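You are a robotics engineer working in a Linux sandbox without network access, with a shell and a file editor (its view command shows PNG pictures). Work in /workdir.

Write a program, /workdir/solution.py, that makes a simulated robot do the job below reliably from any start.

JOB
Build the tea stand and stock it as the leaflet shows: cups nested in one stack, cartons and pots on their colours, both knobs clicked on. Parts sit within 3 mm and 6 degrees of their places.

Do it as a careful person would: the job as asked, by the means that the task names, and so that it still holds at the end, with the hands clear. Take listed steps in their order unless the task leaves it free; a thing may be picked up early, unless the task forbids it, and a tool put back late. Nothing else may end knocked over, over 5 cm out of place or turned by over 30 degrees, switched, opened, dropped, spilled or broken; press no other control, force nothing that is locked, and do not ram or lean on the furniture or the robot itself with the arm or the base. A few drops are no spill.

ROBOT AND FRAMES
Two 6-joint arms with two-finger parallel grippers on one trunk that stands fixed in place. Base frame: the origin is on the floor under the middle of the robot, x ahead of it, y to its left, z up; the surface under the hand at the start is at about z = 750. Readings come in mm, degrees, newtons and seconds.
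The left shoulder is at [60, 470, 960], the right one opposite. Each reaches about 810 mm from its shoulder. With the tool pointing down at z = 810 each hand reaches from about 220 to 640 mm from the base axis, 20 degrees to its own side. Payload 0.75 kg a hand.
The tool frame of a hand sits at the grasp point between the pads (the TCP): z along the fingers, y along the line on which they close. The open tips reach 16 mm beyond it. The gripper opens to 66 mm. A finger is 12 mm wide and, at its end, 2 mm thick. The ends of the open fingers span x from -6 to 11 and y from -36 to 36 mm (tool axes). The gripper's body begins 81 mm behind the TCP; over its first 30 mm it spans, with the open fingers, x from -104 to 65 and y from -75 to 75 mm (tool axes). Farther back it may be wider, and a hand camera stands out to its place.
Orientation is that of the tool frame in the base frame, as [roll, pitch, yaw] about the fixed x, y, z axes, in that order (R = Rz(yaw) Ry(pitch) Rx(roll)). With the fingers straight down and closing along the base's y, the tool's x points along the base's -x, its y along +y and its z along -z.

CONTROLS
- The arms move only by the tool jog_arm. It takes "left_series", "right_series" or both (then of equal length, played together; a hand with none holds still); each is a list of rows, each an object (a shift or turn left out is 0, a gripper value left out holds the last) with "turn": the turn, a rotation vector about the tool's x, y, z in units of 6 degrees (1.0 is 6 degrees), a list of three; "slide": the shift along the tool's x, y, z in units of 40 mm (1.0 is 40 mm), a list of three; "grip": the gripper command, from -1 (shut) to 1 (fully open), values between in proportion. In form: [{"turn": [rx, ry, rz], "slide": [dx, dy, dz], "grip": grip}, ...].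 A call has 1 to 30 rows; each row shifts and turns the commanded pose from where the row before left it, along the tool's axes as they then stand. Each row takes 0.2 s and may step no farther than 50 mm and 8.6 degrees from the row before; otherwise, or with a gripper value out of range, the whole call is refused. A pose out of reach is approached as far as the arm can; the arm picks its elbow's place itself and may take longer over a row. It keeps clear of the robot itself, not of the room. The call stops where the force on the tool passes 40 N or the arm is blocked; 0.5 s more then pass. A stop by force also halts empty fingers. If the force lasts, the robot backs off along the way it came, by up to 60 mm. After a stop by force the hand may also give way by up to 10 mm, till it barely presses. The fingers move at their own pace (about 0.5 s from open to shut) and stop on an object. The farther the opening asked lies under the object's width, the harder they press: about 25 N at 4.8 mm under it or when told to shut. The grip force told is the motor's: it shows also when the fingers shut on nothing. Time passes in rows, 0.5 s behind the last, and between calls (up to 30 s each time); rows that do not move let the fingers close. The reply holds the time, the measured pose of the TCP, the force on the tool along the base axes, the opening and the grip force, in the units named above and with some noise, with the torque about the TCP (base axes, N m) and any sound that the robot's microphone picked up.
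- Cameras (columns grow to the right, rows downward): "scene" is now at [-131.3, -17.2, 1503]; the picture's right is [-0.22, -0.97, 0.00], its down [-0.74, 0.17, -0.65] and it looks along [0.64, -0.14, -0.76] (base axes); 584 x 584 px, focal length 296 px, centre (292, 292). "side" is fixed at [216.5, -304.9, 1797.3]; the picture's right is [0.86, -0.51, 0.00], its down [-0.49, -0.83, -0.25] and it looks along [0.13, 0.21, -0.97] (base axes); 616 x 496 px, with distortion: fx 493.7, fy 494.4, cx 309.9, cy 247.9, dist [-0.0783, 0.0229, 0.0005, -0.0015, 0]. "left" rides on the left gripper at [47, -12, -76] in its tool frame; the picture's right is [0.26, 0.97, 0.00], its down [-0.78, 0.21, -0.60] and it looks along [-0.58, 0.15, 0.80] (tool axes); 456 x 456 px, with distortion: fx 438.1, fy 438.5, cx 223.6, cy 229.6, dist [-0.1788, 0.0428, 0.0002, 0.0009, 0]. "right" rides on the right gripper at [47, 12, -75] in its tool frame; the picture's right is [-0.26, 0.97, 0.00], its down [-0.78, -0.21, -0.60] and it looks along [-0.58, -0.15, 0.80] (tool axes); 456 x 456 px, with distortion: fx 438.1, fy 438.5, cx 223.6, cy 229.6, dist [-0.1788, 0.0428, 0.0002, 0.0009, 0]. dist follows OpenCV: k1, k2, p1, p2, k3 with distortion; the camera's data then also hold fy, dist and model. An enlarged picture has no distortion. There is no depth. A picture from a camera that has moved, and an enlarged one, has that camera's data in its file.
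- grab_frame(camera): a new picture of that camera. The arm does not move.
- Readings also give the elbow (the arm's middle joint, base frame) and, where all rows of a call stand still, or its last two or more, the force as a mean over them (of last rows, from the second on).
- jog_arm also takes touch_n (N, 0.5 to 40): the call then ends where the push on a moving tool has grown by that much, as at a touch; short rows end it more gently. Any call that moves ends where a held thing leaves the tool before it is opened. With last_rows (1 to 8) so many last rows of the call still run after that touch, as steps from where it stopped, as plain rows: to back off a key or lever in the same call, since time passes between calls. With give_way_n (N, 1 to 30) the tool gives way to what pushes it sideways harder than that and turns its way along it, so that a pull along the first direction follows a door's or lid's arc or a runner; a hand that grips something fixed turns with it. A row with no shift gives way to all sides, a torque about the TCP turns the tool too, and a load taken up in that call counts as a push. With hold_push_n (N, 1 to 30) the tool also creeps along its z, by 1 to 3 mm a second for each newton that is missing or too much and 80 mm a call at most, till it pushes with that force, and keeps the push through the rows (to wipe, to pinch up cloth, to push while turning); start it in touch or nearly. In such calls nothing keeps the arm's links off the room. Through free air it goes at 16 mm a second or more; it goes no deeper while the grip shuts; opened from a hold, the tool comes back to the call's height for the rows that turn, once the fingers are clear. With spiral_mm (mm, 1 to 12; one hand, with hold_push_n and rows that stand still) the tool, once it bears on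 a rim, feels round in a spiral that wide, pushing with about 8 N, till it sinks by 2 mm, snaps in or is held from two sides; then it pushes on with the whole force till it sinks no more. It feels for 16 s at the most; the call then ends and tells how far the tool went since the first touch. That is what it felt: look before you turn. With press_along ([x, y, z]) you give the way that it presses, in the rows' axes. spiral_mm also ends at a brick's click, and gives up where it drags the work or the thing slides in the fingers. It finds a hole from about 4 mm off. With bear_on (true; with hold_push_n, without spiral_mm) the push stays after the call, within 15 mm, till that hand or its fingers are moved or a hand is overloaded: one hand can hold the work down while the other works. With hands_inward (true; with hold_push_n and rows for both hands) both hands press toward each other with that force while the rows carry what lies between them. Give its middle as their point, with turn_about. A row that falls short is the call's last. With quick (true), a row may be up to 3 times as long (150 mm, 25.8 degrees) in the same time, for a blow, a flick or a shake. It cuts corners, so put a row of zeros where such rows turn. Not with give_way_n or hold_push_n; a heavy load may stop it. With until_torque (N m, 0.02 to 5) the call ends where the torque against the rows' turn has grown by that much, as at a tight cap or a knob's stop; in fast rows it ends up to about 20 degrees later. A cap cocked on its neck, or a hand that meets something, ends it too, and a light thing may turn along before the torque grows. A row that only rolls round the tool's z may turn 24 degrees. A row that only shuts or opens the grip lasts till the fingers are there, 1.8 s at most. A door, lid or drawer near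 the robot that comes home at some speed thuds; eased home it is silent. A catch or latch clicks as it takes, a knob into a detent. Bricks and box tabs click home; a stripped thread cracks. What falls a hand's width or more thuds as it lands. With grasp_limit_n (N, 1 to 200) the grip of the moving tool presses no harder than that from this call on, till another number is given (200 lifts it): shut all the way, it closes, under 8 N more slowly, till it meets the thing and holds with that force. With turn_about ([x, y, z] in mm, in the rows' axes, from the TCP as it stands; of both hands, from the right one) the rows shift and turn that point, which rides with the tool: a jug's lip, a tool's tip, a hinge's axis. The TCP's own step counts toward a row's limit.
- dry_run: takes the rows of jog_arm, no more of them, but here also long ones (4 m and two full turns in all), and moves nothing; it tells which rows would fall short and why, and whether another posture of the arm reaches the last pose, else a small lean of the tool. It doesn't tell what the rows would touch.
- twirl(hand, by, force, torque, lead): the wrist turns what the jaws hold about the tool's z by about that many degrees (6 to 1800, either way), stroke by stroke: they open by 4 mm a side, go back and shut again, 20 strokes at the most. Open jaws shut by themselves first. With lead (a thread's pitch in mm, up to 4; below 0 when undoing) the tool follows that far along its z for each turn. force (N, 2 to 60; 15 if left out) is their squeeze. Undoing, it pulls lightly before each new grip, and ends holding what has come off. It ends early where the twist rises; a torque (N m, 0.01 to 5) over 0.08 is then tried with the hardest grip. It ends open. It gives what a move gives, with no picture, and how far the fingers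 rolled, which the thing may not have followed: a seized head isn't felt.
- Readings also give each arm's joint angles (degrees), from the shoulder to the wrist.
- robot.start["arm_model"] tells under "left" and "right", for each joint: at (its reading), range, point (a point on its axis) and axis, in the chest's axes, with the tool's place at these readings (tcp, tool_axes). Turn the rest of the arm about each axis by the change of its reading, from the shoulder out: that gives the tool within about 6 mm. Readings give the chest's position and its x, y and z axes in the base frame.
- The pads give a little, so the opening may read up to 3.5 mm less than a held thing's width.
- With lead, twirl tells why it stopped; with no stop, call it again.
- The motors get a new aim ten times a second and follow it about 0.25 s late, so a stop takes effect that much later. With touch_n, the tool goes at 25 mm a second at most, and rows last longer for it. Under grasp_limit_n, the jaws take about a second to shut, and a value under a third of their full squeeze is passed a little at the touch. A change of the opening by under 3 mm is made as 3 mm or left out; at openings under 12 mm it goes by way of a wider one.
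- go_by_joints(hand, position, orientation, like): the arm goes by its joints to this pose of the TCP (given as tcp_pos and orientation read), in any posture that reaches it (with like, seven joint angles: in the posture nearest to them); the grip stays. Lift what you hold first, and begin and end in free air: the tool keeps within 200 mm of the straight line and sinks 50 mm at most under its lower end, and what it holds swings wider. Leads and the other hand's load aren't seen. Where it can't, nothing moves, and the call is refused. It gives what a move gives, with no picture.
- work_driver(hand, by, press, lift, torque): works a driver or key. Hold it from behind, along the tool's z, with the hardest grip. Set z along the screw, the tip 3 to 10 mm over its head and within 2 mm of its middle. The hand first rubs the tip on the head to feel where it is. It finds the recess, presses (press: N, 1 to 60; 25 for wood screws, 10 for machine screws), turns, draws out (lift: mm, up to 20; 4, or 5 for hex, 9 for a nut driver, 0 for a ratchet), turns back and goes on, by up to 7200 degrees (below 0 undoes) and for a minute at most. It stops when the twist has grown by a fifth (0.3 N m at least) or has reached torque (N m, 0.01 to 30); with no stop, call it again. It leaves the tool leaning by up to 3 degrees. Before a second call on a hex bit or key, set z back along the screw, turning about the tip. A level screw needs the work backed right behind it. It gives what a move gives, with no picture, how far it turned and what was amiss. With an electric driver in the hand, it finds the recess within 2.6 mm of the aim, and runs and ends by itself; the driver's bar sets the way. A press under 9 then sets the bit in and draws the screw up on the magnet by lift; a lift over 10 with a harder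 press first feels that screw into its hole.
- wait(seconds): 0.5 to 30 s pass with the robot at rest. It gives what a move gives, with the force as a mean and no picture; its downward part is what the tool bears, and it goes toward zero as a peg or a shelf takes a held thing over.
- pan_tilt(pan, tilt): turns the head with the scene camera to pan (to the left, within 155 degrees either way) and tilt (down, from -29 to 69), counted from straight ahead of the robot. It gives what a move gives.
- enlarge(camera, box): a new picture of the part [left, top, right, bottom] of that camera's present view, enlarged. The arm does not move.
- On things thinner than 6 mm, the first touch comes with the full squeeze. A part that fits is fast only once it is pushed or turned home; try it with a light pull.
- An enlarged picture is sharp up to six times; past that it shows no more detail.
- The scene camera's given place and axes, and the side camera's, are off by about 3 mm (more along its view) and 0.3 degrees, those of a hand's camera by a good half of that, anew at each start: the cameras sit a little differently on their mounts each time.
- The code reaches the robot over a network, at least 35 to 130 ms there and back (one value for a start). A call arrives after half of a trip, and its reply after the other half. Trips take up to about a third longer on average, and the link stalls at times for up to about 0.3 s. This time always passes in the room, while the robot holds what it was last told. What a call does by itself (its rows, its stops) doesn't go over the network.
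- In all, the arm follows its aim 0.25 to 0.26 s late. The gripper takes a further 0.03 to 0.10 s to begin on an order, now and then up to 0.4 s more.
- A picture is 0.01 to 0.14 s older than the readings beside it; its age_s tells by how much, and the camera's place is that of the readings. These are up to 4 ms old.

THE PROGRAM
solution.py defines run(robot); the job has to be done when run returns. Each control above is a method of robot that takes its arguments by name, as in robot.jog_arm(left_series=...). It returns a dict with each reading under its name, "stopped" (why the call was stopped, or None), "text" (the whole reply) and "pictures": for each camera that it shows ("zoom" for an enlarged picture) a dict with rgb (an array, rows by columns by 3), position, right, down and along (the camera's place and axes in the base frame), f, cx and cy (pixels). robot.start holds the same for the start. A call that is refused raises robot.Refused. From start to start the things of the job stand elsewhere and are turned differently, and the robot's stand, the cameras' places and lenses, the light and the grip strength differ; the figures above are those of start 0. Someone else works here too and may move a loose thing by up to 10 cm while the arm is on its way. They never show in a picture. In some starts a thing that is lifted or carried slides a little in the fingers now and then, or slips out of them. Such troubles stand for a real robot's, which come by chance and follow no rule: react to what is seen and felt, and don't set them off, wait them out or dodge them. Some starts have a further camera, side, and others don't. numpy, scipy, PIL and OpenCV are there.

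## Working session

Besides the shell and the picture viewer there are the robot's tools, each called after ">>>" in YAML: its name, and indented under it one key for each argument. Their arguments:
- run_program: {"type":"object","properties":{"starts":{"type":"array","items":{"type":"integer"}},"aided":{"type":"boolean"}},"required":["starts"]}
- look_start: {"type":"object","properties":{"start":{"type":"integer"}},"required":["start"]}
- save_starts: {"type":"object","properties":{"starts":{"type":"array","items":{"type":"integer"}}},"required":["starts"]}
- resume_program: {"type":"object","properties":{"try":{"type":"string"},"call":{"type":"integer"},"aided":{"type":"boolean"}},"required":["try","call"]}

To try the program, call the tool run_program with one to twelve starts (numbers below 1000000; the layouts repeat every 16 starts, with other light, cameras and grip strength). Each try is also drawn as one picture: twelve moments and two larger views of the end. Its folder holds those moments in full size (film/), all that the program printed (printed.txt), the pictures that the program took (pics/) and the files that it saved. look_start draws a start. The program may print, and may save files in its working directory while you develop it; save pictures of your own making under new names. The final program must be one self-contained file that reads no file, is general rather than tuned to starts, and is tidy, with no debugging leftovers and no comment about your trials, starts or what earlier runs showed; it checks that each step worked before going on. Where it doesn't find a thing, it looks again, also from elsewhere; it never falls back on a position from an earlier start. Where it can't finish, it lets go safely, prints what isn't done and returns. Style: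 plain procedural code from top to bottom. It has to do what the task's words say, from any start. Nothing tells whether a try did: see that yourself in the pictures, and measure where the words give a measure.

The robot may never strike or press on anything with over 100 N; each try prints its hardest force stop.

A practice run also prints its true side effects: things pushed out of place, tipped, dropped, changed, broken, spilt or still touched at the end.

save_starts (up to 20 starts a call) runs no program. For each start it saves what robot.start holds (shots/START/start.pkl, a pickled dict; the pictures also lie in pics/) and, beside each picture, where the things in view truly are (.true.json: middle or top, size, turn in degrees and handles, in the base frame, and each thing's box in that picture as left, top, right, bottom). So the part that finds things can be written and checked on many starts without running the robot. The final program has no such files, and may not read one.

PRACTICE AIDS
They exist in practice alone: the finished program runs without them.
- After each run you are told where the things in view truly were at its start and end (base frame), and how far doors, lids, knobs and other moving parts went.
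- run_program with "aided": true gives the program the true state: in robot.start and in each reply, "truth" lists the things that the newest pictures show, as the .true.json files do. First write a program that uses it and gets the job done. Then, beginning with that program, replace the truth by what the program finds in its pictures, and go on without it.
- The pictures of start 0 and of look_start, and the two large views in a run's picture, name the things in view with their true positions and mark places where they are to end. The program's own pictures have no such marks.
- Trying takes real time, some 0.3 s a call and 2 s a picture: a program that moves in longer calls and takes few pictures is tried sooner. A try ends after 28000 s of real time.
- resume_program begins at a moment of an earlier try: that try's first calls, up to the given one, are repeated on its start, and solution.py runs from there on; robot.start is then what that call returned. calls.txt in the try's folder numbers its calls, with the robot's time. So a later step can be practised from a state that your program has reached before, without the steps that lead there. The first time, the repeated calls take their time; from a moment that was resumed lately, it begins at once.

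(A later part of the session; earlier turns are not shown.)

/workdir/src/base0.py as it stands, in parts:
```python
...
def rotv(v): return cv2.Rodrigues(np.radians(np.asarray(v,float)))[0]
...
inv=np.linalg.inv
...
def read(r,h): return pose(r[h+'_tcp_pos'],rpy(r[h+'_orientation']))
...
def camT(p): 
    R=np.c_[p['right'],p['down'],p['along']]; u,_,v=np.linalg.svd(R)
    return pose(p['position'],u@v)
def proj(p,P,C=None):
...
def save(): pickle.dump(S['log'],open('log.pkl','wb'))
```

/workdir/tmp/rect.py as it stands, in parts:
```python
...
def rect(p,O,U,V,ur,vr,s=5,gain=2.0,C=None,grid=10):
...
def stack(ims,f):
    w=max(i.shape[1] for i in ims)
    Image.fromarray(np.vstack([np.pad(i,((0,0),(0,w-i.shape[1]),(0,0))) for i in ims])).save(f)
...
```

View /workdir/tmp/a.png

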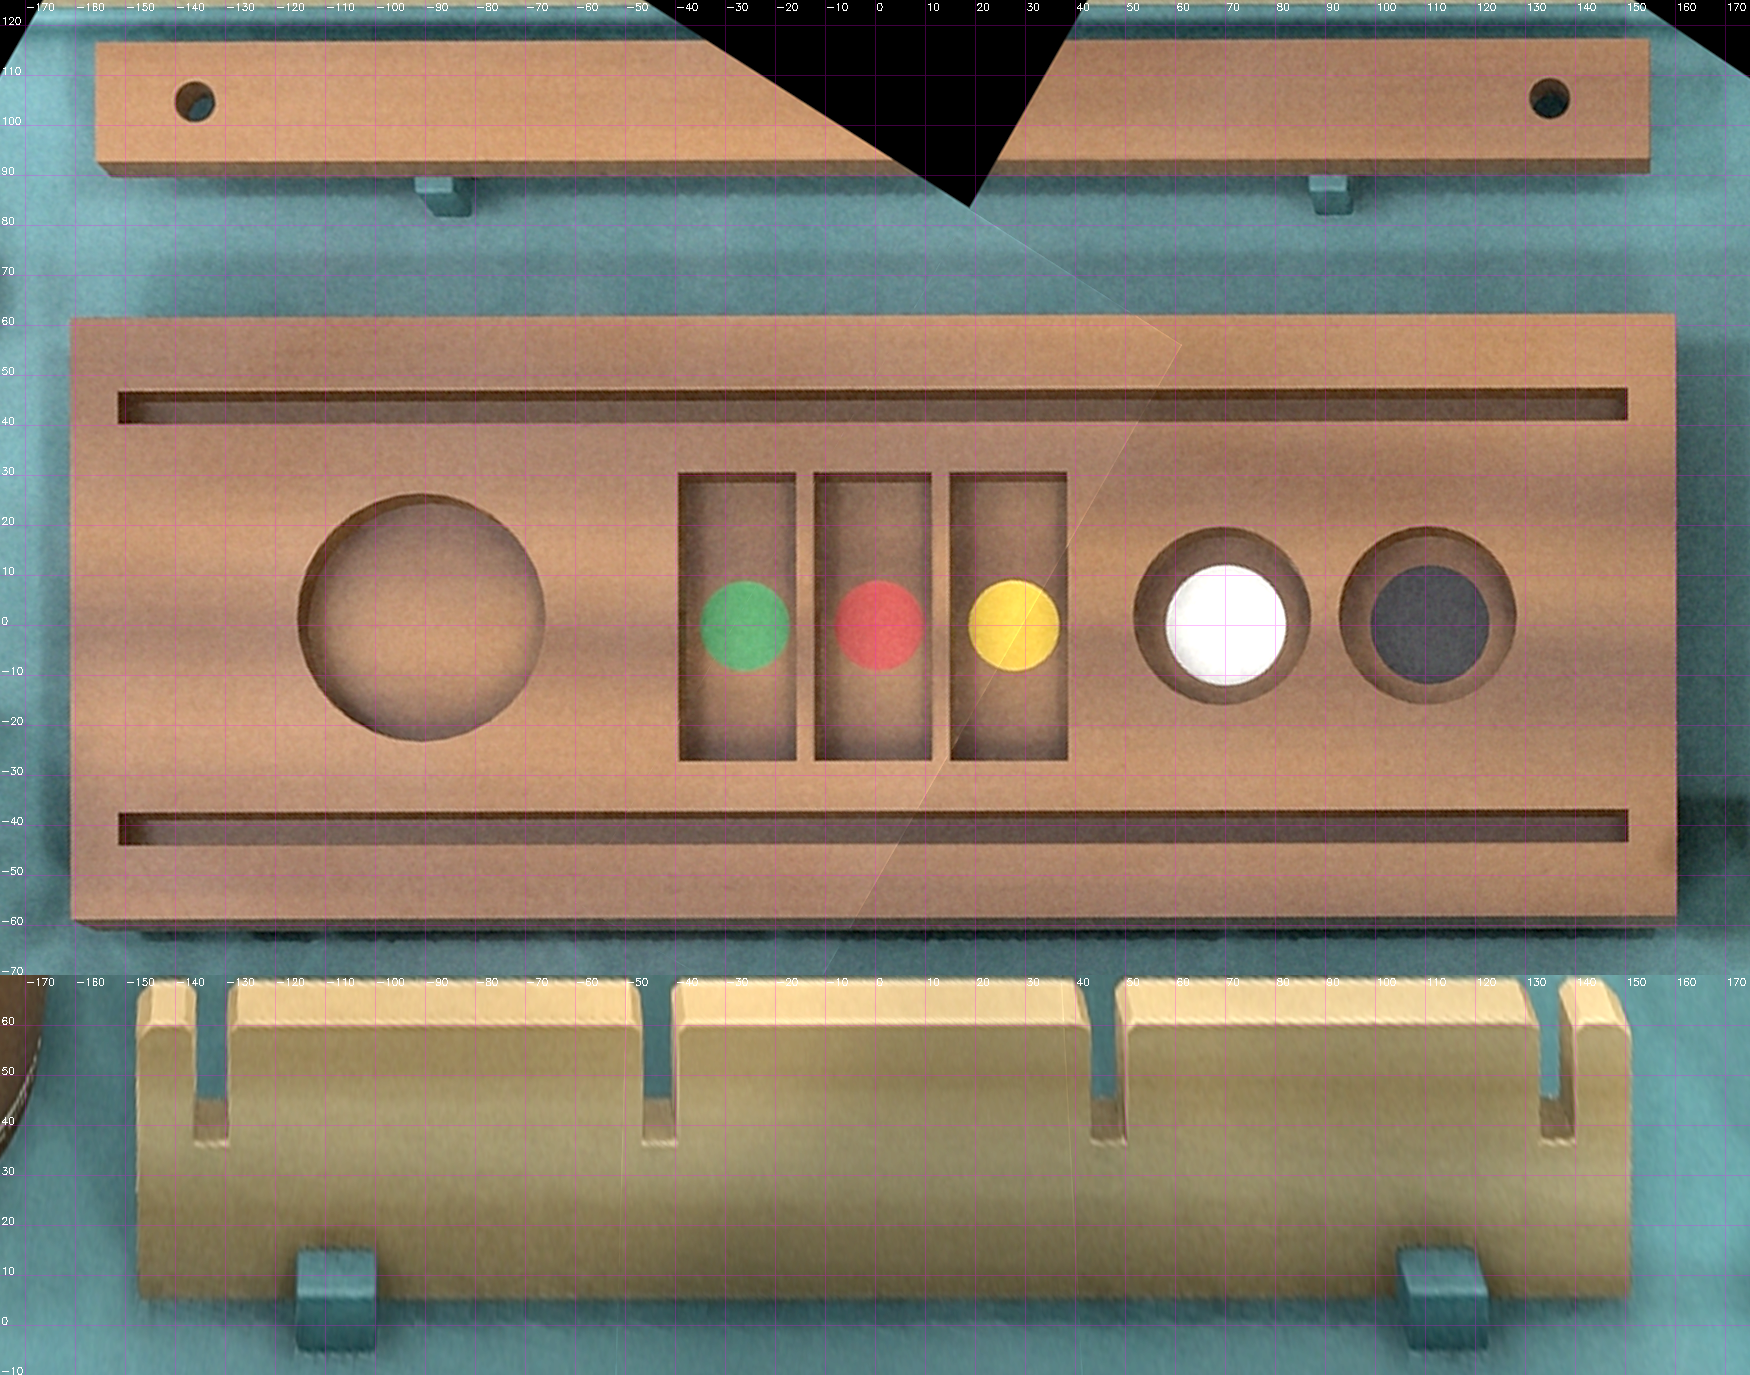

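```bash
cd /workdir; cat > src/10_geometry.py <<'EOF'
# ---------------------------------------------------------------- poses (4 x 4 matrices; mm and degrees)

def pose(position=(0, 0, 0), rotation=None):
    T = np.eye(4)
    T[:3, 3] = position
    if rotation is not None:
        T[:3, :3] = rotation
    return T


def turn(vector):
    """Rotation matrix of a rotation vector."""
    return cv2.Rodrigues(np.radians(np.asarray(vector, float)))[0]


def turn_vector(R):
    sine = np.array([R[2, 1] - R[1, 2], R[0, 2] - R[2, 0], R[1, 0] - R[0, 1]]) / 2
    size, cosine = norm(sine), (np.trace(R) - 1) / 2
    if size < 1e-4:
        return np.degrees(sine if cosine > 0 else cv2.Rodrigues(np.ascontiguousarray(R))[0].ravel())
    return np.degrees(sine / size * np.arctan2(size, cosine))


def step(change):
    """Pose of six numbers: a shift and a rotation vector."""
    return pose(change[:3], turn(change[3:]))


def difference(A, B):
    """The six numbers that lead from pose A to pose B, in A's axes."""
    D = inverse(A) @ B
    return np.r_[D[:3, 3], turn_vector(D[:3, :3])]


def inverse(T):
    return pose(-T[:3, :3].T @ T[:3, 3], T[:3, :3].T)


def apply(T, points):
    return np.asarray(points, float) @ T[:3, :3].T + T[:3, 3]


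def flat(x, y, z, yaw=0.0):
    return pose((x, y, z), turn((0, 0, yaw)))


def shifted(T, by):
    return pose(T[:3, 3] + by, T[:3, :3])


def unit(v):
    v = np.asarray(v, float)
    return v / np.maximum(norm(v, axis=-1, keepdims=True), 1e-12)


def yaw_of(T):
    return np.degrees(np.arctan2(T[1, 0], T[0, 0]))


def tilt_of(T):
    return np.degrees(np.arccos(np.clip(T[2, 2], -1, 1)))


def tool_pose(position, along, x_toward):
    z = unit(along)
    x = unit(np.asarray(x_toward, float) - z * np.dot(x_toward, z))
    return pose(position, np.c_[x, np.cross(z, x), z])


# ---------------------------------------------------------------- convex solids, from which all shapes are made

def hull(corners, colour=None, lines=(), holes=()):
    """A convex solid. One without a colour only hides what is behind it."""
    corners = np.asarray(corners, float)
    planes = np.unique(np.round(ConvexHull(corners).equations, 5), axis=0)
    return dict(normals=planes[:, :3], offsets=-planes[:, 3], cone=None, corners=corners,
                colour=colour, lines=list(lines), rings=[], holes=list(holes))


def prism(outline, y0, y1, colour=None, holes=()):
    """A convex outline in x and z, drawn out along y."""
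    front, back = ([(x, y, z) for x, z in outline] for y in (y0, y1))
    lines = list(zip(front, back)) + [(side[i - 1], side[i]) for side in (front, back) for i in range(len(side))]
    return hull(front + back, colour, lines, holes)


def block(x, y, z, colour=None, holes=()):
    return prism([(x[0], z[0]), (x[1], z[0]), (x[1], z[1]), (x[0], z[1])], y[0], y[1], colour, holes)


def drum(x, y, z, radii, colour=None, holes=()):
    """An upright cylinder or cone, with one radius for each of its two heights."""
    slope = (radii[1] - radii[0]) / (z[1] - z[0])
    corners = [(x + r * np.cos(a), y + r * np.sin(a), h) for r, h in zip(radii, z) for a in np.arange(12) * np.pi / 6]
    return dict(normals=np.array([[0, 0, -1.0], [0, 0, 1.0]]), offsets=np.array([-z[0], z[1]], float),
                cone=(x, y, radii[0] - slope * z[0], slope), corners=np.array(corners), colour=colour,
                lines=[], rings=[(x, y, h, r) for h, r in zip(z, radii)], holes=list(holes))


def shape(solids):
    """Several solids as one body, with points along all their edges."""
    points, tangents, edges = [np.zeros((0, 3))], [np.zeros((0, 3))], [np.zeros(0, int)]
    for piece in [p for s in solids for p in [s] + s["holes"] if p["colour"] is not None]:
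        for a, b in piece["lines"]:
            span = np.subtract(b, a)
            count = int(norm(span) / EDGE_STEP)
            if count > 1:
                points.append(a + np.outer((np.arange(count) + 0.5) / count, span))
                tangents.append(np.tile(unit(span), (count, 1)))
                edges.append(np.full(count, len(edges)))
        for x, y, z, r in piece["rings"]:
            a = np.linspace(0, 2 * np.pi, 4 * int(np.pi * r / EDGE_STEP / 2), endpoint=False)
            points.append(np.c_[x + r * np.cos(a), y + r * np.sin(a), z + 0 * a])
            tangents.append(np.c_[-np.sin(a), np.cos(a), 0 * a])
            edges.append(np.full(len(a), len(edges)))
    corners = np.vstack([s["corners"] for s in solids])
    low, high = corners.min(0), corners.max(0)
    return dict(solids=solids, points=np.vstack(points), tangents=np.vstack(tangents), edges=np.concatenate(edges),
                corners=corners, low=low, high=high, middle=(low + high) / 2, radius=norm(high - low) / 2 + 2)


def crossing(solid, origin, rays):
    """Where rays enter and leave a convex solid, and by which faces (-1: the round one)."""
    rate = solid["normals"] @ rays.T
    rate[rate == 0] = 1e-12
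    t = (solid["offsets"] - solid["normals"] @ origin)[:, None] / rate
    entering, leaving = np.where(rate < 0, t, -np.inf), np.where(rate > 0, t, np.inf)
    face_in, face_out = entering.argmax(0), leaving.argmin(0)
    t_in, t_out = entering.max(0), leaving.min(0)
    if solid["cone"]:
        x, y, radius, slope = solid["cone"]
        start = np.array([origin[0] - x, origin[1] - y, radius + slope * origin[2]])
        way, sign = rays * (1, 1, slope), np.array([1, 1, -1])
        a, b, c = way ** 2 @ sign + 1e-12, way @ (start * sign), start ** 2 @ sign
        root = np.sqrt(np.maximum(b * b - a * c, 0))
        first, second = (-b - root) / a, (-b + root) / a
        first = np.where((a < 0) & (way[:, 2] < 0), -np.inf, np.where(b * b < a * c, np.inf, first))
        second = np.where((a < 0) & (way[:, 2] > 0), np.inf, second)
        face_in, face_out = np.where(first > t_in, -1, face_in), np.where(second < t_out, -1, face_out)
        t_in, t_out = np.maximum(t_in, first), np.minimum(t_out, second)
    return t_in, t_out, face_in, face_out


def face_normals(solid, faces, points):
    normals = solid["normals"][faces]
    if solid["cone"]:
        x, y, _, slope = solid["cone"]
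        around = unit(np.c_[unit(points[:, :2] - (x, y)), np.full(len(points), -slope)])
        normals = np.where(faces[:, None] < 0, around, normals)
    return normals


def cast(bodies, origin, rays):
    """Distance, body and expected log colour that each unit ray meets. Bodies are (shape, pose) pairs."""
    depth, owner = np.full(len(rays), 1e5), np.full(len(rays), -1)
    colour = np.full((len(rays), 3), np.nan)
    for index, (body, T) in enumerate(bodies):
        centre = apply(T, body["middle"]) - origin
        near = np.flatnonzero(centre @ centre - (rays @ centre) ** 2 < body["radius"] ** 2)
        if not len(near):
            continue
        start, ways = (origin - T[:3, 3]) @ T[:3, :3], rays[near] @ T[:3, :3]
        for solid in body["solids"]:
            t, t_out, face, _ = crossing(solid, start, ways)
            hit = np.flatnonzero((t < t_out) & (t > 0) & (t < depth[near]))
            if not len(hit):
                continue
            t, t_out, way = t[hit], t_out[hit], ways[hit]
            normal = face_normals(solid, face[hit], start + t[:, None] * way)
            paint = np.tile(np.array(solid["colour"] or (np.nan,) * 3, float), (len(hit), 1))
            for hole in solid["holes"]:
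                h_in, h_out, _, h_face = crossing(hole, start, way)
                inside = np.flatnonzero((h_in < t + 0.02) & (t < h_out))
                if len(inside):
                    t[inside] = h_out[inside]
                    normal[inside] = -face_normals(hole, h_face[inside], start + t[inside, None] * way[inside])
                    paint[inside] = hole["colour"] or np.nan
            seen = (t < t_out - 0.02) & (t < depth[near[hit]])
            where = near[hit[seen]]
            depth[where], owner[where] = t[seen], index
            colour[where] = np.log(paint[seen] * (0.62 + 0.38 * normal[seen] @ T[2, :3])[:, None] + DARK)
    return depth, owner, colour


def distance_to(body, T, points):
    """How far the points are from a body, at least; below zero inside. Holes count as filled."""
    local = (points - T[:3, 3]) @ T[:3, :3]
    best = np.full(len(points), np.inf)
    for solid in body["solids"]:
        beyond = (solid["normals"] @ local.T - solid["offsets"][:, None]).max(0)
        if solid["cone"]:
            x, y, radius, slope = solid["cone"]
            beyond = np.maximum(beyond, np.hypot(local[:, 0] - x, local[:, 1] - y) - radius - slope * local[:, 2])
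        best = np.minimum(best, beyond)
    return best


EOF
cat > src/00_head.py <<'EOF'
"""Builds the tea stand of the leaflet and stocks it."""
import cv2
import numpy as np
from numpy.linalg import norm
from scipy.spatial import ConvexHull

EDGE_STEP = 1.5          # mm between the points that stand for an edge
DARK = 6.0               # added to pixel values before their logarithm is taken
UP = np.array([0.0, 0.0, 1.0])


EOF
cat > src/20_parts.py <<'EOF'
# ---------------------------------------------------------------- the kit (origin at the foot, x along the long side)

WALNUT, BIRCH, TEAL, OAK = (118, 76, 52), (165, 135, 90), (42, 88, 94), (130, 118, 82)
GROOVE, RECESS = (52, 30, 18), (84, 54, 38)
PAINT = {"green": (48, 125, 66), "red": (150, 44, 42), "yellow": (185, 145, 28),
         "white": (180, 180, 180), "black": (36, 36, 42)}
TRAY_Z, TABLE_Z = 755.0, 750.0
DECK, GROOVE_DEPTH, RECESS_DEPTH = 26.0, 8.0, 8.0
WALL_Y, DIVIDER_X, PANEL_X, CUP_X = 42.0, 45.0, 135.0, -90.0
POCKET_X = {"green": -27.0, "red": 0.0, "yellow": 27.0, "white": 70.0, "black": 111.0}


def base_shape():
    floor = DECK - RECESS_DEPTH
    holes = [block((-150.5, 150.5), (y - 3.25, y + 3.25), (DECK - GROOVE_DEPTH, DECK), GROOVE) for y in (-WALL_Y, WALL_Y)]
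    holes.append(drum(CUP_X, 0, (floor, DECK), (24.75, 24.75), RECESS))
    marks = []
    for colour, x in POCKET_X.items():
        if colour in ("white", "black"):
            holes.append(drum(x, 0, (floor, DECK), (17.75, 17.75), RECESS))
        else:
            holes.append(block((x - 11.75, x + 11.75), (-28.75, 28.75), (floor, DECK), RECESS))
        radius = 12 if colour in ("white", "black") else 9
        marks.append(drum(x, 0, (floor, floor + 0.1), (radius, radius), PAINT[colour]))
    return shape([block((-160, 160), (-60, 60), (12, DECK), WALNUT, holes), block((-158, 158), (-56, 56), (0, 12))] + marks)


def wall_shape():
    ends = [-150] + [x + side * 3.3 for x in (-PANEL_X, -DIVIDER_X, DIVIDER_X, PANEL_X) for side in (-1, 1)] + [150]
    teeth = [prism([(a, 32), (b, 32), (b, 54), (b - 2, 56), (a + 2, 56), (a, 54)], -3, 3, BIRCH)
             for a, b in zip(ends[::2], ends[1::2])]
    return shape([block((-150, 150), (-3, 3), (0, 32), BIRCH)] + teeth)


SHAPES = {"base": base_shape(), "wall": wall_shape(),
          "rail": shape([block((-155, 155), (-12, 12), (0, 10), WALNUT,
                               [drum(x, 0, (0, 10), (4, 4), GROOVE) for x in (-PANEL_X, PANEL_X)])])}
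EOF
cat > src/30_vision.py <<'EOF'
# ---------------------------------------------------------------- cameras

def project(picture, X):
    """Pixels of points that are given in the camera's axes."""
    x, y = X[:, 0] / X[:, 2], X[:, 1] / X[:, 2]
    if "dist" in picture:
        k1, k2, p1, p2, k3 = picture["dist"]
        r2 = np.minimum(x * x + y * y, 1.5)
        gain = 1 + r2 * (k1 + r2 * (k2 + r2 * k3))
        x, y = x * gain + 2 * p1 * x * y + p2 * (r2 + 2 * x * x), y * gain + p1 * (r2 + 2 * y * y) + 2 * p2 * x * y
    return np.c_[picture["f"] * x + picture["cx"], picture.get("fy", picture["f"]) * y + picture["cy"]]


def sight(picture, pixels):
    """Unit rays through pixels, in the camera's axes."""
    focal = np.array([picture["f"], picture.get("fy", picture["f"])])
    rays = np.c_[(pixels - (picture["cx"], picture["cy"])) / focal, np.ones(len(pixels))]
    for _ in range(6 if "dist" in picture else 0):
        rays[:, :2] += (pixels - project(picture, rays)) / focal
    return unit(rays)


def stated_pose(picture):
    u, _, v = np.linalg.svd(np.c_[picture["right"], picture["down"], picture["along"]])
    return pose(picture["position"], u @ v)


def in_picture(picture, pixels, border=0):
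    height, width = picture["rgb"].shape[:2]
    return np.all((pixels > border) & (pixels < (width - border, height - border)), axis=-1)


def read_pixels(image, pixels):
    where = np.ascontiguousarray(pixels - 0.5, np.float32)
    return cv2.remap(image, where, None, cv2.INTER_LINEAR, borderMode=cv2.BORDER_REPLICATE)


# ---------------------------------------------------------------- fitting shapes to the edges in pictures
# A frame is a dict with a pose "T", given in the frame "on" or in the world. A thing is a frame with a "shape".
# A view is a picture with the "frame" of its camera.

def frame(T, on=None, **more):
    return dict(T=np.array(T, float), on=on, **more)


def where(f):
    return f["T"] if f["on"] is None else where(f["on"]) @ f["T"]


def rides_on(f, carrier):
    return f is carrier or (f["on"] is not None and rides_on(f["on"], carrier))


def outline_points(body, eye):
    """Edge points of a body, with the lines along which its round faces turn away from the eye."""
    points, tangents, edges = [body["points"]], [body["tangents"]], [body["edges"]]
    for solid in body["solids"]:
        if solid["cone"] and solid["colour"] is not None:
            x, y, radius, slope = solid["cone"]
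            z = np.arange(-solid["offsets"][0] + 1, solid["offsets"][1] - 0.9, EDGE_STEP)
            cosine = (radius + slope * eye[2]) / max(np.hypot(eye[0] - x, eye[1] - y), 1e-6)
            for side in (-1, 1) if abs(cosine) < 0.95 and len(z) else ():
                a = np.arctan2(eye[1] - y, eye[0] - x) + side * np.arccos(cosine)
                points.append(np.c_[x + (radius + slope * z) * np.cos(a), y + (radius + slope * z) * np.sin(a), z])
                tangents.append(np.tile(unit([slope * np.cos(a), slope * np.sin(a), 1]), (len(z), 1)))
                edges.append(np.full(len(z), 500 + len(edges)))
    return np.vstack(points), np.vstack(tangents), np.concatenate(edges)


def expected_edges(view, things, bodies, spacing=5.0):
    """For each thing, the edge points that this view should show, and the change of colour across each."""
    C = where(view["frame"])
    found = []
    for thing in things:
        M = inverse(C) @ where(thing)
        points, tangents, edges = outline_points(thing["shape"], inverse(M)[:3, 3])
        X = apply(M, points)
        X[:, 2] = np.maximum(X[:, 2], 1e-3)
        pixels = project(view, X)
        along = project(view, X + 0.1 * tangents @ M[:3, :3].T) - pixels
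        pitch = norm(along, axis=1) * 10 * EDGE_STEP
        run = np.floor(np.cumsum(np.minimum(pitch / spacing, 1)))
        keep = in_picture(view, pixels, 5) & (X[:, 2] > 15) & (np.diff(run, prepend=0) > 0)
        keep &= pitch > 0.25 * EDGE_STEP * view["f"] / X[:, 2]
        if keep.any():
            found.append(dict(view=view, thing=thing, points=points[keep], edges=edges[keep], pixels=pixels[keep],
                              across=unit(along[keep])[:, ::-1] * (1, -1), range=norm(X[keep], axis=1)))
    if not found:
        return []
    pixels, across, reach = (np.concatenate([g[key] for g in found]) for key in ("pixels", "across", "range"))
    aside = np.maximum(0.4, 0.15 * view["f"] / reach)[:, None] * across
    probes = np.vstack([pixels + k * aside + k * (2.2 * across if abs(k) > 1 else 0) / 2 for k in (-1, 1, -2, 2)])
    depth, owner, colour = cast([(b["shape"], where(b)) for b in bodies], C[:3, 3], sight(view, probes) @ C[:3, :3].T)
    depth, owner, colour = depth.reshape(4, -1), owner.reshape(4, -1), colour.reshape(4, -1, 3)
    index = np.concatenate([np.full(len(g["points"]), [b is g["thing"] for b in bodies].index(True)) for g in found])
    slack = 1.0 + 3 * norm(aside, axis=1) * reach / view["f"]
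    real = ((owner[:2] == index) & (abs(depth[:2] - reach) < slack)).any(0) & (depth[:2] > reach - 4 * slack).all(0)
    change = colour[1] - colour[0]
    with np.errstate(invalid="ignore"):
        size = norm(change, axis=1)
        real &= (size > 0.25) & (norm(colour[2] - colour[0], axis=1) + norm(colour[3] - colour[1], axis=1) < 0.6 * size)
    start = 0
    for group in found:
        part = slice(start, start + len(group["points"]))
        start = part.stop
        group["change"] = change[part]
        for key in ("points", "edges", "pixels", "across", "range", "change"):
            group[key] = group[key][real[part]]
    return [g for g in found if len(g["points"])]


def locate(group, free):
    """Pixels of a group's points, and how they move with the six numbers of each free frame."""
    view = group["view"]
    C = where(view["frame"])
    P = apply(where(group["thing"]), group["points"])
    X = (P - C[:3, 3]) @ C[:3, :3]
    pixels = project(view, X)
    slope = np.stack([project(view, X + 0.01 * axis) - pixels for axis in C[:3, :3]], axis=2) * 100
    J = np.zeros((len(P), 2, 6 * len(free)))
    for k, f in enumerate(free):
        sign = int(rides_on(group["thing"], f)) - int(rides_on(view["frame"], f))
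        if sign:
            F = where(f)
            shift = sign * slope @ F[:3, :3]
            lever = (P - F[:3, 3]) @ F[:3, :3]
            J[:, :, 6 * k:6 * k + 6] = np.concatenate([shift, np.radians(np.cross(lever[:, None], shift))], axis=2)
    return pixels, J


def edge_strength(group, pixels, reach, width=1.0):
    """The picture's change of colour of the expected kind, at whole steps of width pixels across each edge point."""
    view, across = group["view"], group["across"]
    if width not in view.setdefault("smooth", {}):
        view["smooth"][width] = cv2.GaussianBlur(view["rgb"].astype(np.float32), (0, 0), 0.7 * width)
    line = pixels[:, None] + width * np.arange(-reach - 1, reach + 2)[None, :, None] * across[:, None]
    along = (across[:, ::-1] * (1, -1))[:, None]
    profile = sum(read_pixels(view["smooth"][width], line + k * along) for k in (-1.5, 0, 1.5)) / 3
    weights = unit(group["change"]) / (profile.mean(1) + DARK)
    return np.einsum("nsc,nc->ns", profile[:, 2:] - profile[:, :-2], weights) / 2


def find_edges(group, pixels, reach, doubt):
    """For each edge point, how far across it the picture's edge lies, and how clear that edge is (0 to 1)."""
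    strength = edge_strength(group, pixels, reach + 1)
    middle, offsets = strength[:, 1:-1], np.arange(-reach, reach + 1)
    peak = (middle >= strength[:, :-2]) & (middle > strength[:, 2:])
    clear = np.clip(middle / (0.03 + 0.08 * norm(group["change"], axis=1))[:, None], 0, 1.5) * peak
    best = (clear * np.exp(-0.5 * (offsets / doubt) ** 2)).argmax(1)
    rows = np.arange(len(best))
    before, at, after = (strength[rows, best + k] for k in range(3))
    fine = np.clip((before - after) / np.minimum(2 * (before - 2 * at + after), -1e-9), -0.5, 0.5)
    return offsets[best] + fine, np.clip((clear[rows, best] - 0.3) / 0.6, 0, 1)


def refine(groups, free, priors, schedule):
    """Robust least squares on the free frames. Priors are (pose, covariance) pairs. Returns the covariance."""
    stiffness = np.zeros((6 * len(free),) * 2)
    for k, (_, covariance) in enumerate(priors):
        stiffness[6 * k:6 * k + 6, 6 * k:6 * k + 6] = np.linalg.inv(covariance)
    for doubt in schedule:
        rows, misses, weights, scales = [np.zeros((0, len(stiffness)))], [[]], [[]], [[]]
        for group in groups:
            pixels, J = locate(group, free)
            miss, clear = find_edges(group, pixels, int(2 * doubt + 1), doubt)
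            blur = np.hypot(0.25, group["thing"].get("play", 0.06) * group["view"]["f"] / group["range"])
            crowd = np.bincount(group["edges"])[group["edges"]]
            group.update(pixels=pixels, miss=miss, good=(clear > 0.3) & (abs(miss) < 0.6 + 2 * blur))
            rows.append(np.einsum("ni,nij->nj", group["across"], J))
            misses.append(miss)
            weights.append(clear / blur ** 2 / (1 + crowd / 8))
            scales.append(np.hypot(0.5 * doubt, blur))
        J, miss, weight, scale = (np.concatenate(a) for a in (rows, misses, weights, scales))
        drift = np.concatenate([difference(T, f["T"]) for f, (T, _) in zip(free, priors)])
        change = np.zeros(len(stiffness))
        for _ in range(5):
            w = weight / (1 + ((miss - J @ change) / scale) ** 2) ** 2
            H = (J.T * w) @ J + stiffness
            change = np.linalg.solve(H, J.T @ (w * miss) - stiffness @ drift)
        for k, f in enumerate(free):
            f["T"] = f["T"] @ step(change[6 * k:6 * k + 6])
    return np.linalg.inv(H)


def search(groups, f, covariance, rounds=4, count=500):
    """Moves one frame to where the edges agree best, among poses drawn from its covariance."""
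    located = [(g,) + locate(g, [f]) for g in groups]
    located = [item for item in located if item[2].any()]
    if not located:
        return
    total = sum(len(pixels) for _, pixels, _ in located)
    some = slice(None, None, max(1, total // 260))
    random = np.random.default_rng(0)
    root = np.linalg.cholesky(covariance)
    J = np.concatenate([J[some] for _, _, J in located]) @ root
    sizes, axes = np.linalg.eigh(np.einsum("nij,nik->jk", J, J) / len(J))
    sizes, root = np.sqrt(np.maximum(sizes, 1e-9)), root @ axes
    spread = norm(sizes)
    if spread < 1.2:
        return
    leaders, jitter = np.zeros((1, 6)), np.ones(6)
    for width in np.geomspace(np.clip(spread / 4, 1.5, 7), 1.2, rounds):
        trials = np.repeat(leaders, count // len(leaders), axis=0)
        trials = np.vstack([leaders, trials + random.normal(size=trials.shape) * jitter])
        score = -0.004 * len(J) * (trials ** 2).sum(1)
        for group, pixels, slope in located:
            moved = pixels[some] + np.einsum("nij,hj->hni", slope[some] @ root, trials)
            gradient = read_pixels(gradients(group["view"], width), moved)
            wanted = (group["across"][some, :, None] * unit(group["change"][some])[:, None]).reshape(-1, 6)
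            wanted = wanted / (0.08 + 0.15 * norm(group["change"][some], axis=1, keepdims=True))
            score += np.tanh(np.einsum("hnc,nc->hn", gradient, wanted.astype(np.float32))).sum(1)
        leaders = trials[np.argsort(-score)[:8]]
        jitter = np.minimum(0.6, 0.6 * width / sizes)
    f["T"] = f["T"] @ step(root @ leaders[0])


def gradients(view, width):
    width = round(width * 2) / 2
    if width not in view.setdefault("gradients", {}):
        smooth = cv2.GaussianBlur(np.log(view["rgb"].astype(np.float32) + DARK), (0, 0), width)
        view["gradients"][width] = np.dstack([cv2.Sobel(smooth, -1, *d, scale=width / 8) for d in ((1, 0), (0, 1))])
    return view["gradients"][width]


def spread_of(*sigmas):
    return np.diag(np.square(np.array(sigmas, float)))


def fit(views, things, bodies, loose):
    """Fits frames, given as (frame, covariance) pairs, so that the things' edges lie on the pictures' edges."""
    free = [f for f, _ in loose]
    priors = [(f["T"].copy(), covariance) for f, covariance in loose]
    groups = [g for view in views for g in expected_edges(view, things, bodies)]
    for k, (f, covariance) in enumerate(loose):
        settled = [g for g in groups if not any(rides_on(g["thing"], later) != rides_on(g["view"]["frame"], later)
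                                                and c.max() > 0.5 for later, c in loose[k + 1:])]
        search(settled or groups, f, covariance)
    refine(groups, free, priors, (2.5, 1.5))
    groups = [g for view in views for g in expected_edges(view, things, bodies)]
    covariance = refine(groups, free, priors, (1.5, 1.0, 0.8))
    for k, f in enumerate(free):
        f["covariance"] = covariance[6 * k:6 * k + 6, 6 * k:6 * k + 6]
    return groups, covariance


def agreement(groups, thing=None, view=None):
    """The share of expected edge points that were found, and their number."""
    good = [g["good"] for g in groups if (thing is None or g["thing"] is thing) and (view is None or g["view"] is view)]
    good = np.concatenate(good + [np.zeros(0, bool)])
    return good.sum() / max(len(good), 1), int(good.sum())


EOF
cat > dev.py <<'EOF'
import glob,pickle,time,sys,os
for _f in sorted(glob.glob('/workdir/src/[0-9]*.py')):
    exec(compile(open(_f).read(),_f,'exec'))
from PIL import Image
np.set_printoptions(precision=2,suppress=True,linewidth=170)
def draw(view,groups,s=1.5,gain=None):
    im=view['rgb'].astype(float); gain=gain or 230/np.percentile(im,98)
    im=cv2.resize((255*np.clip(im*gain/255,0,1)**.85).astype(np.uint8),None,fx=s,fy=s,interpolation=cv2.INTER_CUBIC)
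    for g in groups:
        if g['view'] is view:
            for p,ok in zip(g['pixels'],g.get('good',np.ones(len(g['pixels']),bool))):
                cv2.circle(im,tuple(np.round((p*s-.5)*16).astype(int).tolist()),18,(0,255,0) if ok else (255,0,255),-1,cv2.LINE_AA,4)
    return im
def sheet(ims,f,cols=3):
    h=max(i.shape[0] for i in ims);w=max(i.shape[1] for i in ims)
    W=np.zeros((h*((len(ims)+cols-1)//cols),w*cols,3),np.uint8)
    for k,i in enumerate(ims): W[k//cols*h:k//cols*h+i.shape[0],k%cols*w:k%cols*w+i.shape[1]]=i
    Image.fromarray(W).save(f)
EOF
cat > tmp/t1.py <<'EOF'
exec(open('/workdir/dev.py').read())
L=pickle.load(open('/workdir/runs/004_start0/log.pkl','rb')); P=[l[2] for l in L if l[0]=='pic']
base=frame(flat(467,-141,755,-91),shape=SHAPES['base'])
walls=[frame(flat(x,-139,755,-91),shape=SHAPES['wall']) for x in (374,321)]
rail=frame(flat(570,-142,771,-91),shape=SHAPES['rail'])
tray=frame(flat(467,-141,755,-91),shape=shape([block((-370,370),(-180,120),(-5,0),TEAL)]))
cams={c:frame(stated_pose(P[i])) for i,c in enumerate(('scene','side'))}
views=[dict(p,frame=cams[p['cam']]) for p in P[:10]]
things=[base,rail]+walls; bodies=things+[tray]
t=time.time()
pl=spread_of(.5,.5,.01,.01,.01,.3)
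G,_=fit(views,things,bodies,[(cams['scene'],spread_of(3,3,5,.3,.3,.3)),(cams['side'],spread_of(3,3,5,.3,.3,.3)),(rail,pl)]+[(w,spread_of(.5,.5,.01,1,.01,.3)) for w in walls])
print(time.time()-t)
for i,c in enumerate(cams): print(c,difference(stated_pose(P[i]),cams[c]['T']))
for th in things: print(agreement(G,th),difference(base['T'],th['T']))
ims=[draw(views[i],G,1) for i in (0,3,8)]
for p in P[18:24]:
    f=frame(stated_pose(p)); v=dict(p,frame=f); t=time.time()
    G,_=fit([v],things,bodies,[(f,spread_of(6,6,6,3,3,3))])
    G,_=fit([v],things,bodies,[(f,spread_of(2,2,2,1,1,1))])
    print(round(time.time()-t,2),agreement(G),difference(stated_pose(p),f['T']),np.sqrt(np.diag(f['covariance'])))
    ims.append(draw(v,G,1.25))
sheet(ims,'/workdir/tmp/a.png')
EOF
python3 tmp/t1.py
```

```text
4.530364274978638
scene [ 0.95 -1.53  0.57 -0.29 -0.21  0.05]
side [-0.3   1.96  3.48  0.06 -0.03  0.13]
(np.float64(0.950869084698081), 9464) [0. 0. 0. 0. 0. 0.]
(np.float64(0.9043624161073825), 1078) [  0.01 102.95  15.99   0.     0.     0.  ]
(np.float64(0.9249116607773852), 2094) [  0.01 -92.77  -0.     0.31   0.     0.01]
(np.float64(0.9437065148640101), 1492) [   0.01 -145.63   -0.      0.45    0.      0.01]
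0.47 (np.float64(0.8757961783439491), 1375) [ 3.04  2.3   0.11 -1.64 -1.97  2.02] [0.14 0.1  0.05 0.02 0.03 0.02]
0.39 (np.float64(0.8790637191157347), 1352) [ 3.4   2.38  0.41 -1.7  -1.47  2.13] [0.18 0.13 0.06 0.04 0.05 0.02]
0.37 (np.float64(0.8355812459858702), 1301) [ 3.08  0.82 -1.53 -0.18 -0.35  2.88] [0.16 0.19 0.05 0.05 0.04 0.02]
0.41 (np.float64(0.8440233236151603), 579) [ 5.01  0.97 -4.78  0.33 -0.62  3.32] [0.13 0.08 0.16 0.02 0.03 0.02]
0.37 (np.float64(0.8651960784313726), 706) [ 4.88  0.95 -4.88  0.53 -0.58  3.34] [0.11 0.07 0.1  0.02 0.02 0.02]
0.44 (np.float64(0.8457502623294858), 806) [ 4.08  1.3  -5.06  0.68 -0.47  3.33] [0.1  0.07 0.11 0.02 0.02 0.01]
```

View /workdir/tmp/a.png

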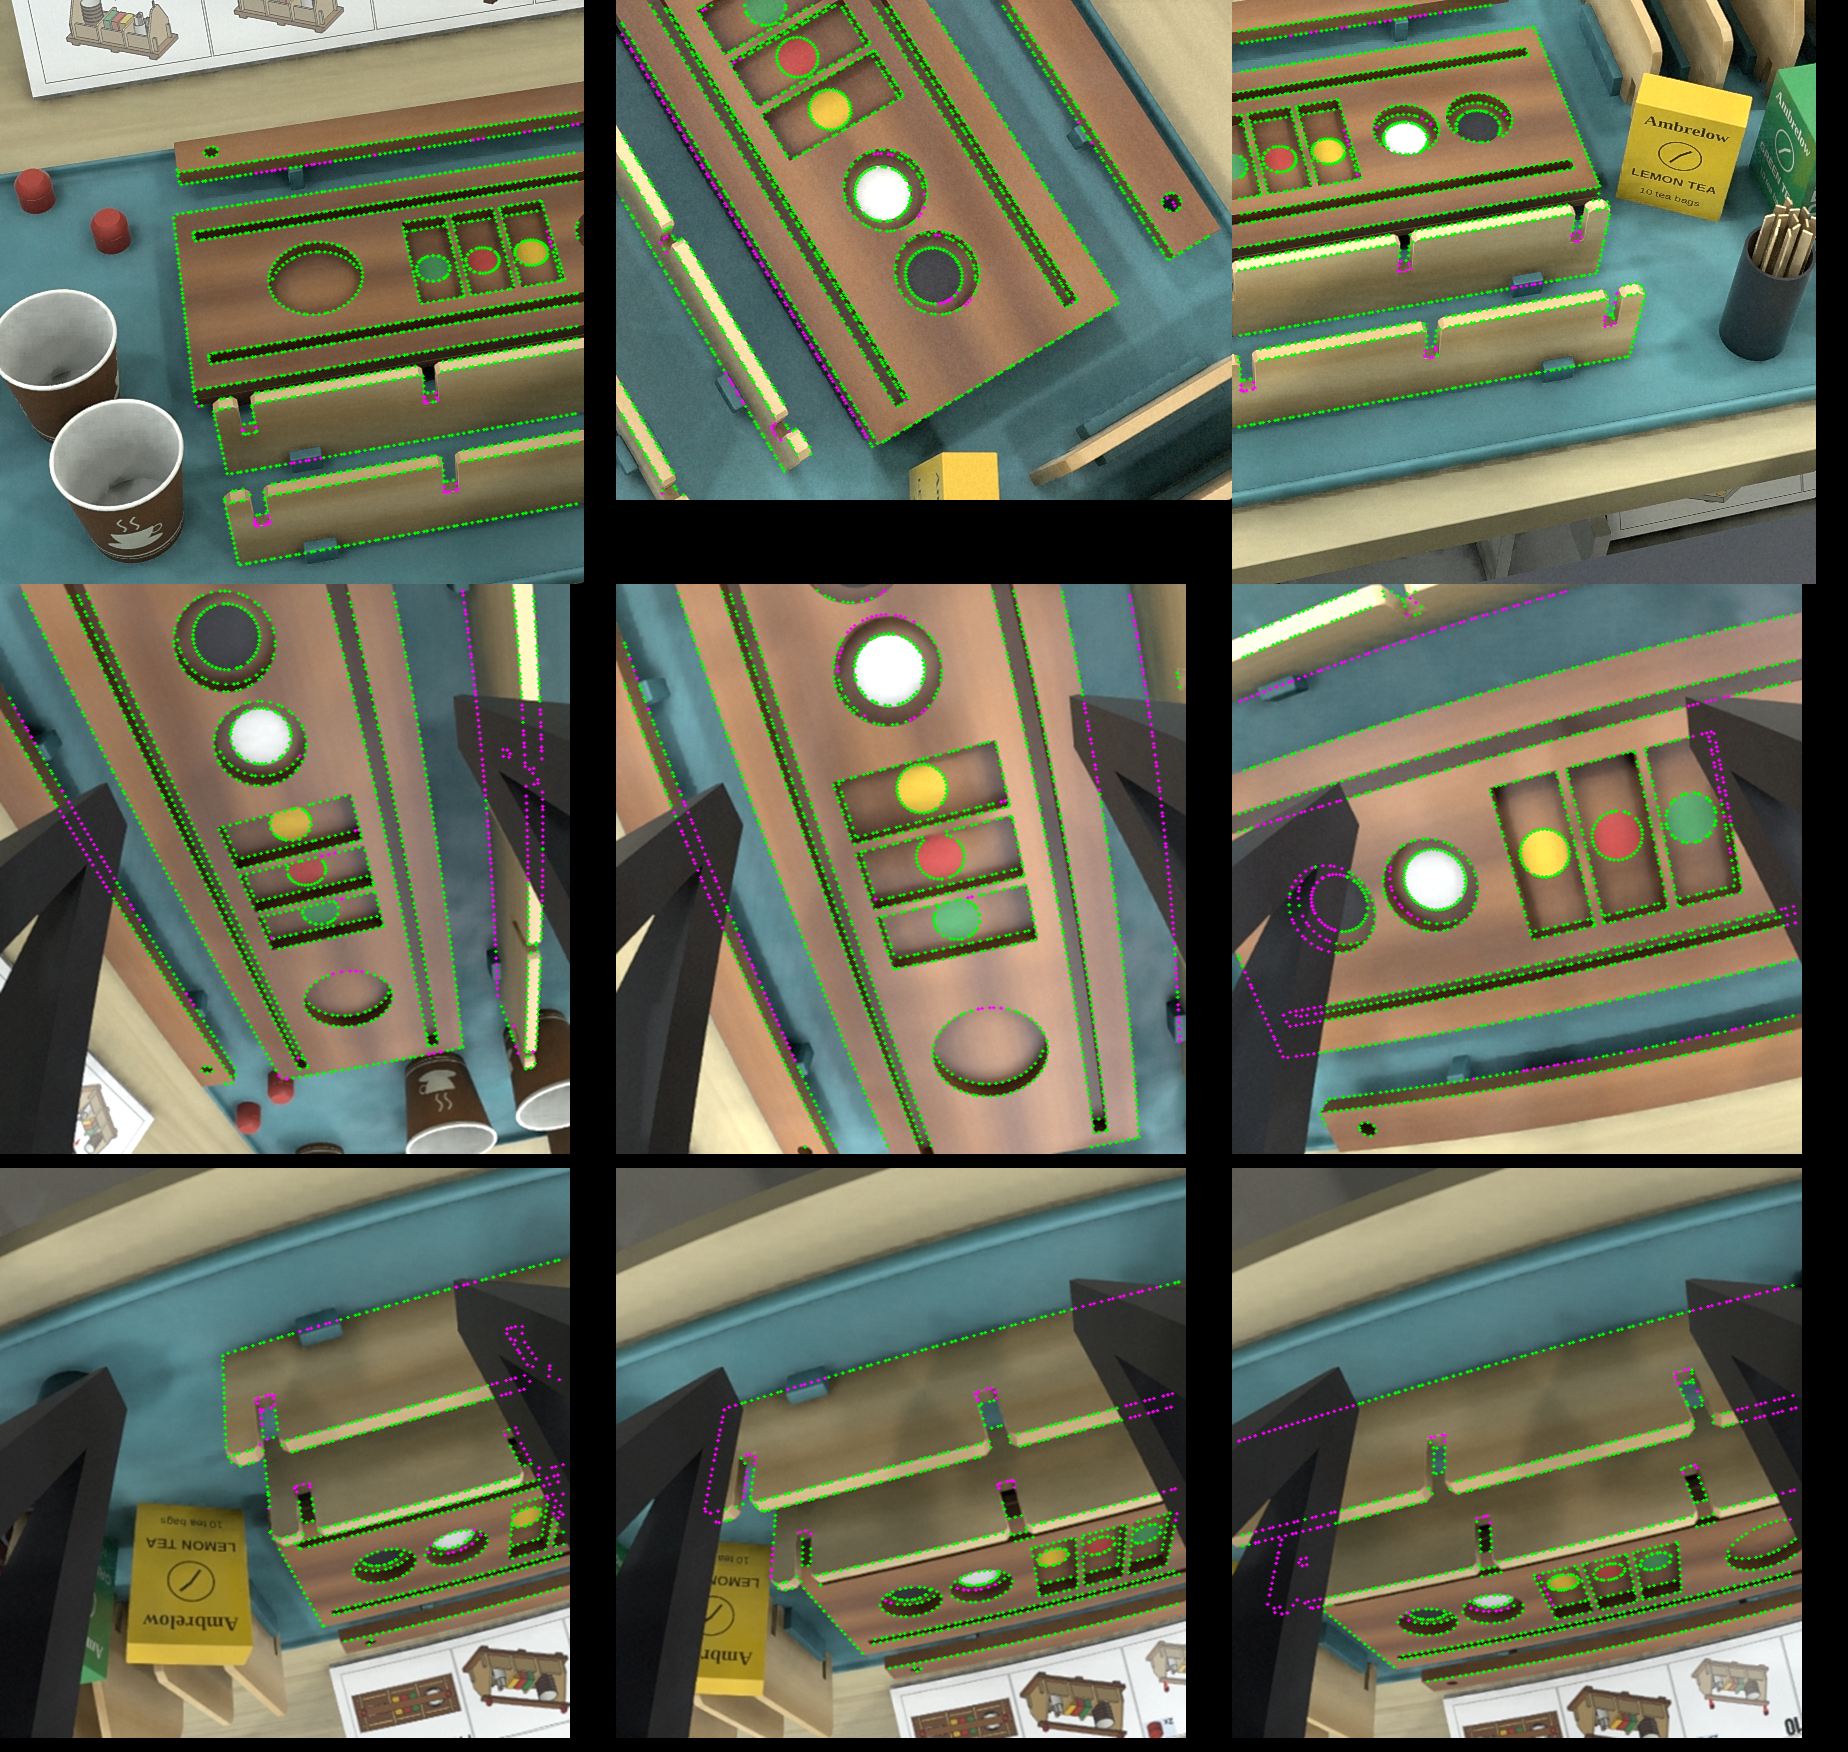

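```bash
cd /workdir; cat >> tmp/t1.py <<'EOF'
C={c:cams[c]['T'] for c in cams}
for i in (24,25,26,29):
    p=P[i]; f=frame(stated_pose(p)); v=dict(p,frame=f)
    G,_=fit([v],things,bodies,[(f,spread_of(6,6,6,3,3,3))]); G,_=fit([v],things,bodies,[(f,spread_of(2,2,2,1,1,1))])
    print(i,agreement(G),difference(stated_pose(p),f['T'])); C[i]=f['T']
C[27]=stated_pose(P[27])@inverse(stated_pose(P[26]))@C[26]
pickle.dump(C,open('/workdir/tmp/C.pkl','wb'))
EOF
python3 tmp/t1.py | tail -4; cat > tmp/t2.py <<'EOF'
exec(open('/workdir/tmp/rect.py').read().split("if __name__")[0])
L=pickle.load(open('/workdir/runs/004_start0/log.pkl','rb')); P=[l[2] for l in L if l[0]=='pic']
C=pickle.load(open('/workdir/tmp/C.pkl','rb'))
R=rotv([0,0,-91]); U,V,W=R.T; B=np.array([467,-141,755.])
a=rect(P[24],B+205*U+51*V-3*U,V,W,(-65,65),(-8,165),C=C[24],s=4)
b=rect(P[26],B+325*U+51*V+3*U,V,W,(-65,65),(-8,165),C=C[26],s=4)
c=rect(P[10],B+285*U+51*V-3*U,V,W,(-65,65),(-8,165),C=C['scene'],s=4)
# round things seen from the scene camera, on a plane that faces it
def facing(p,O,ur,vr,c,s=4):
    d=unit((np.array(O)-C[c][:3,3])*[1,1,0]); return rect(p,O,np.cross(d,[0,0,1]),W,ur,vr,C=C[c],s=s)
d=rect(P[13],B+[0,0,60],U,V,(200,345),(-175,-20),C=C['side'],s=4)
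e=facing(P[12],[325,-385,755],(-65,65),(-30,125),'scene')
f=facing(P[16],[355,57,755],(-45,45),(-35,120),'scene')
stack([np.hstack([a,b,c]),np.hstack([d,e,f])],'/workdir/tmp/a.png')
EOF
python3 tmp/t2.py
```

```text
24 (np.float64(0.945), 378) [ 0.45  2.37 -1.91  1.42 -1.43  2.37]
25 (np.float64(0.9191919191919192), 91) [-5.1   5.31 -2.67  2.09 -0.36  2.67]
26 (np.float64(0.6156156156156156), 205) [ 3.13  1.06 -1.99 -0.31 -2.68  1.36]
29 (np.float64(0.636734693877551), 156) [-2.    2.29  0.77  0.32  0.11  0.4 ]
```

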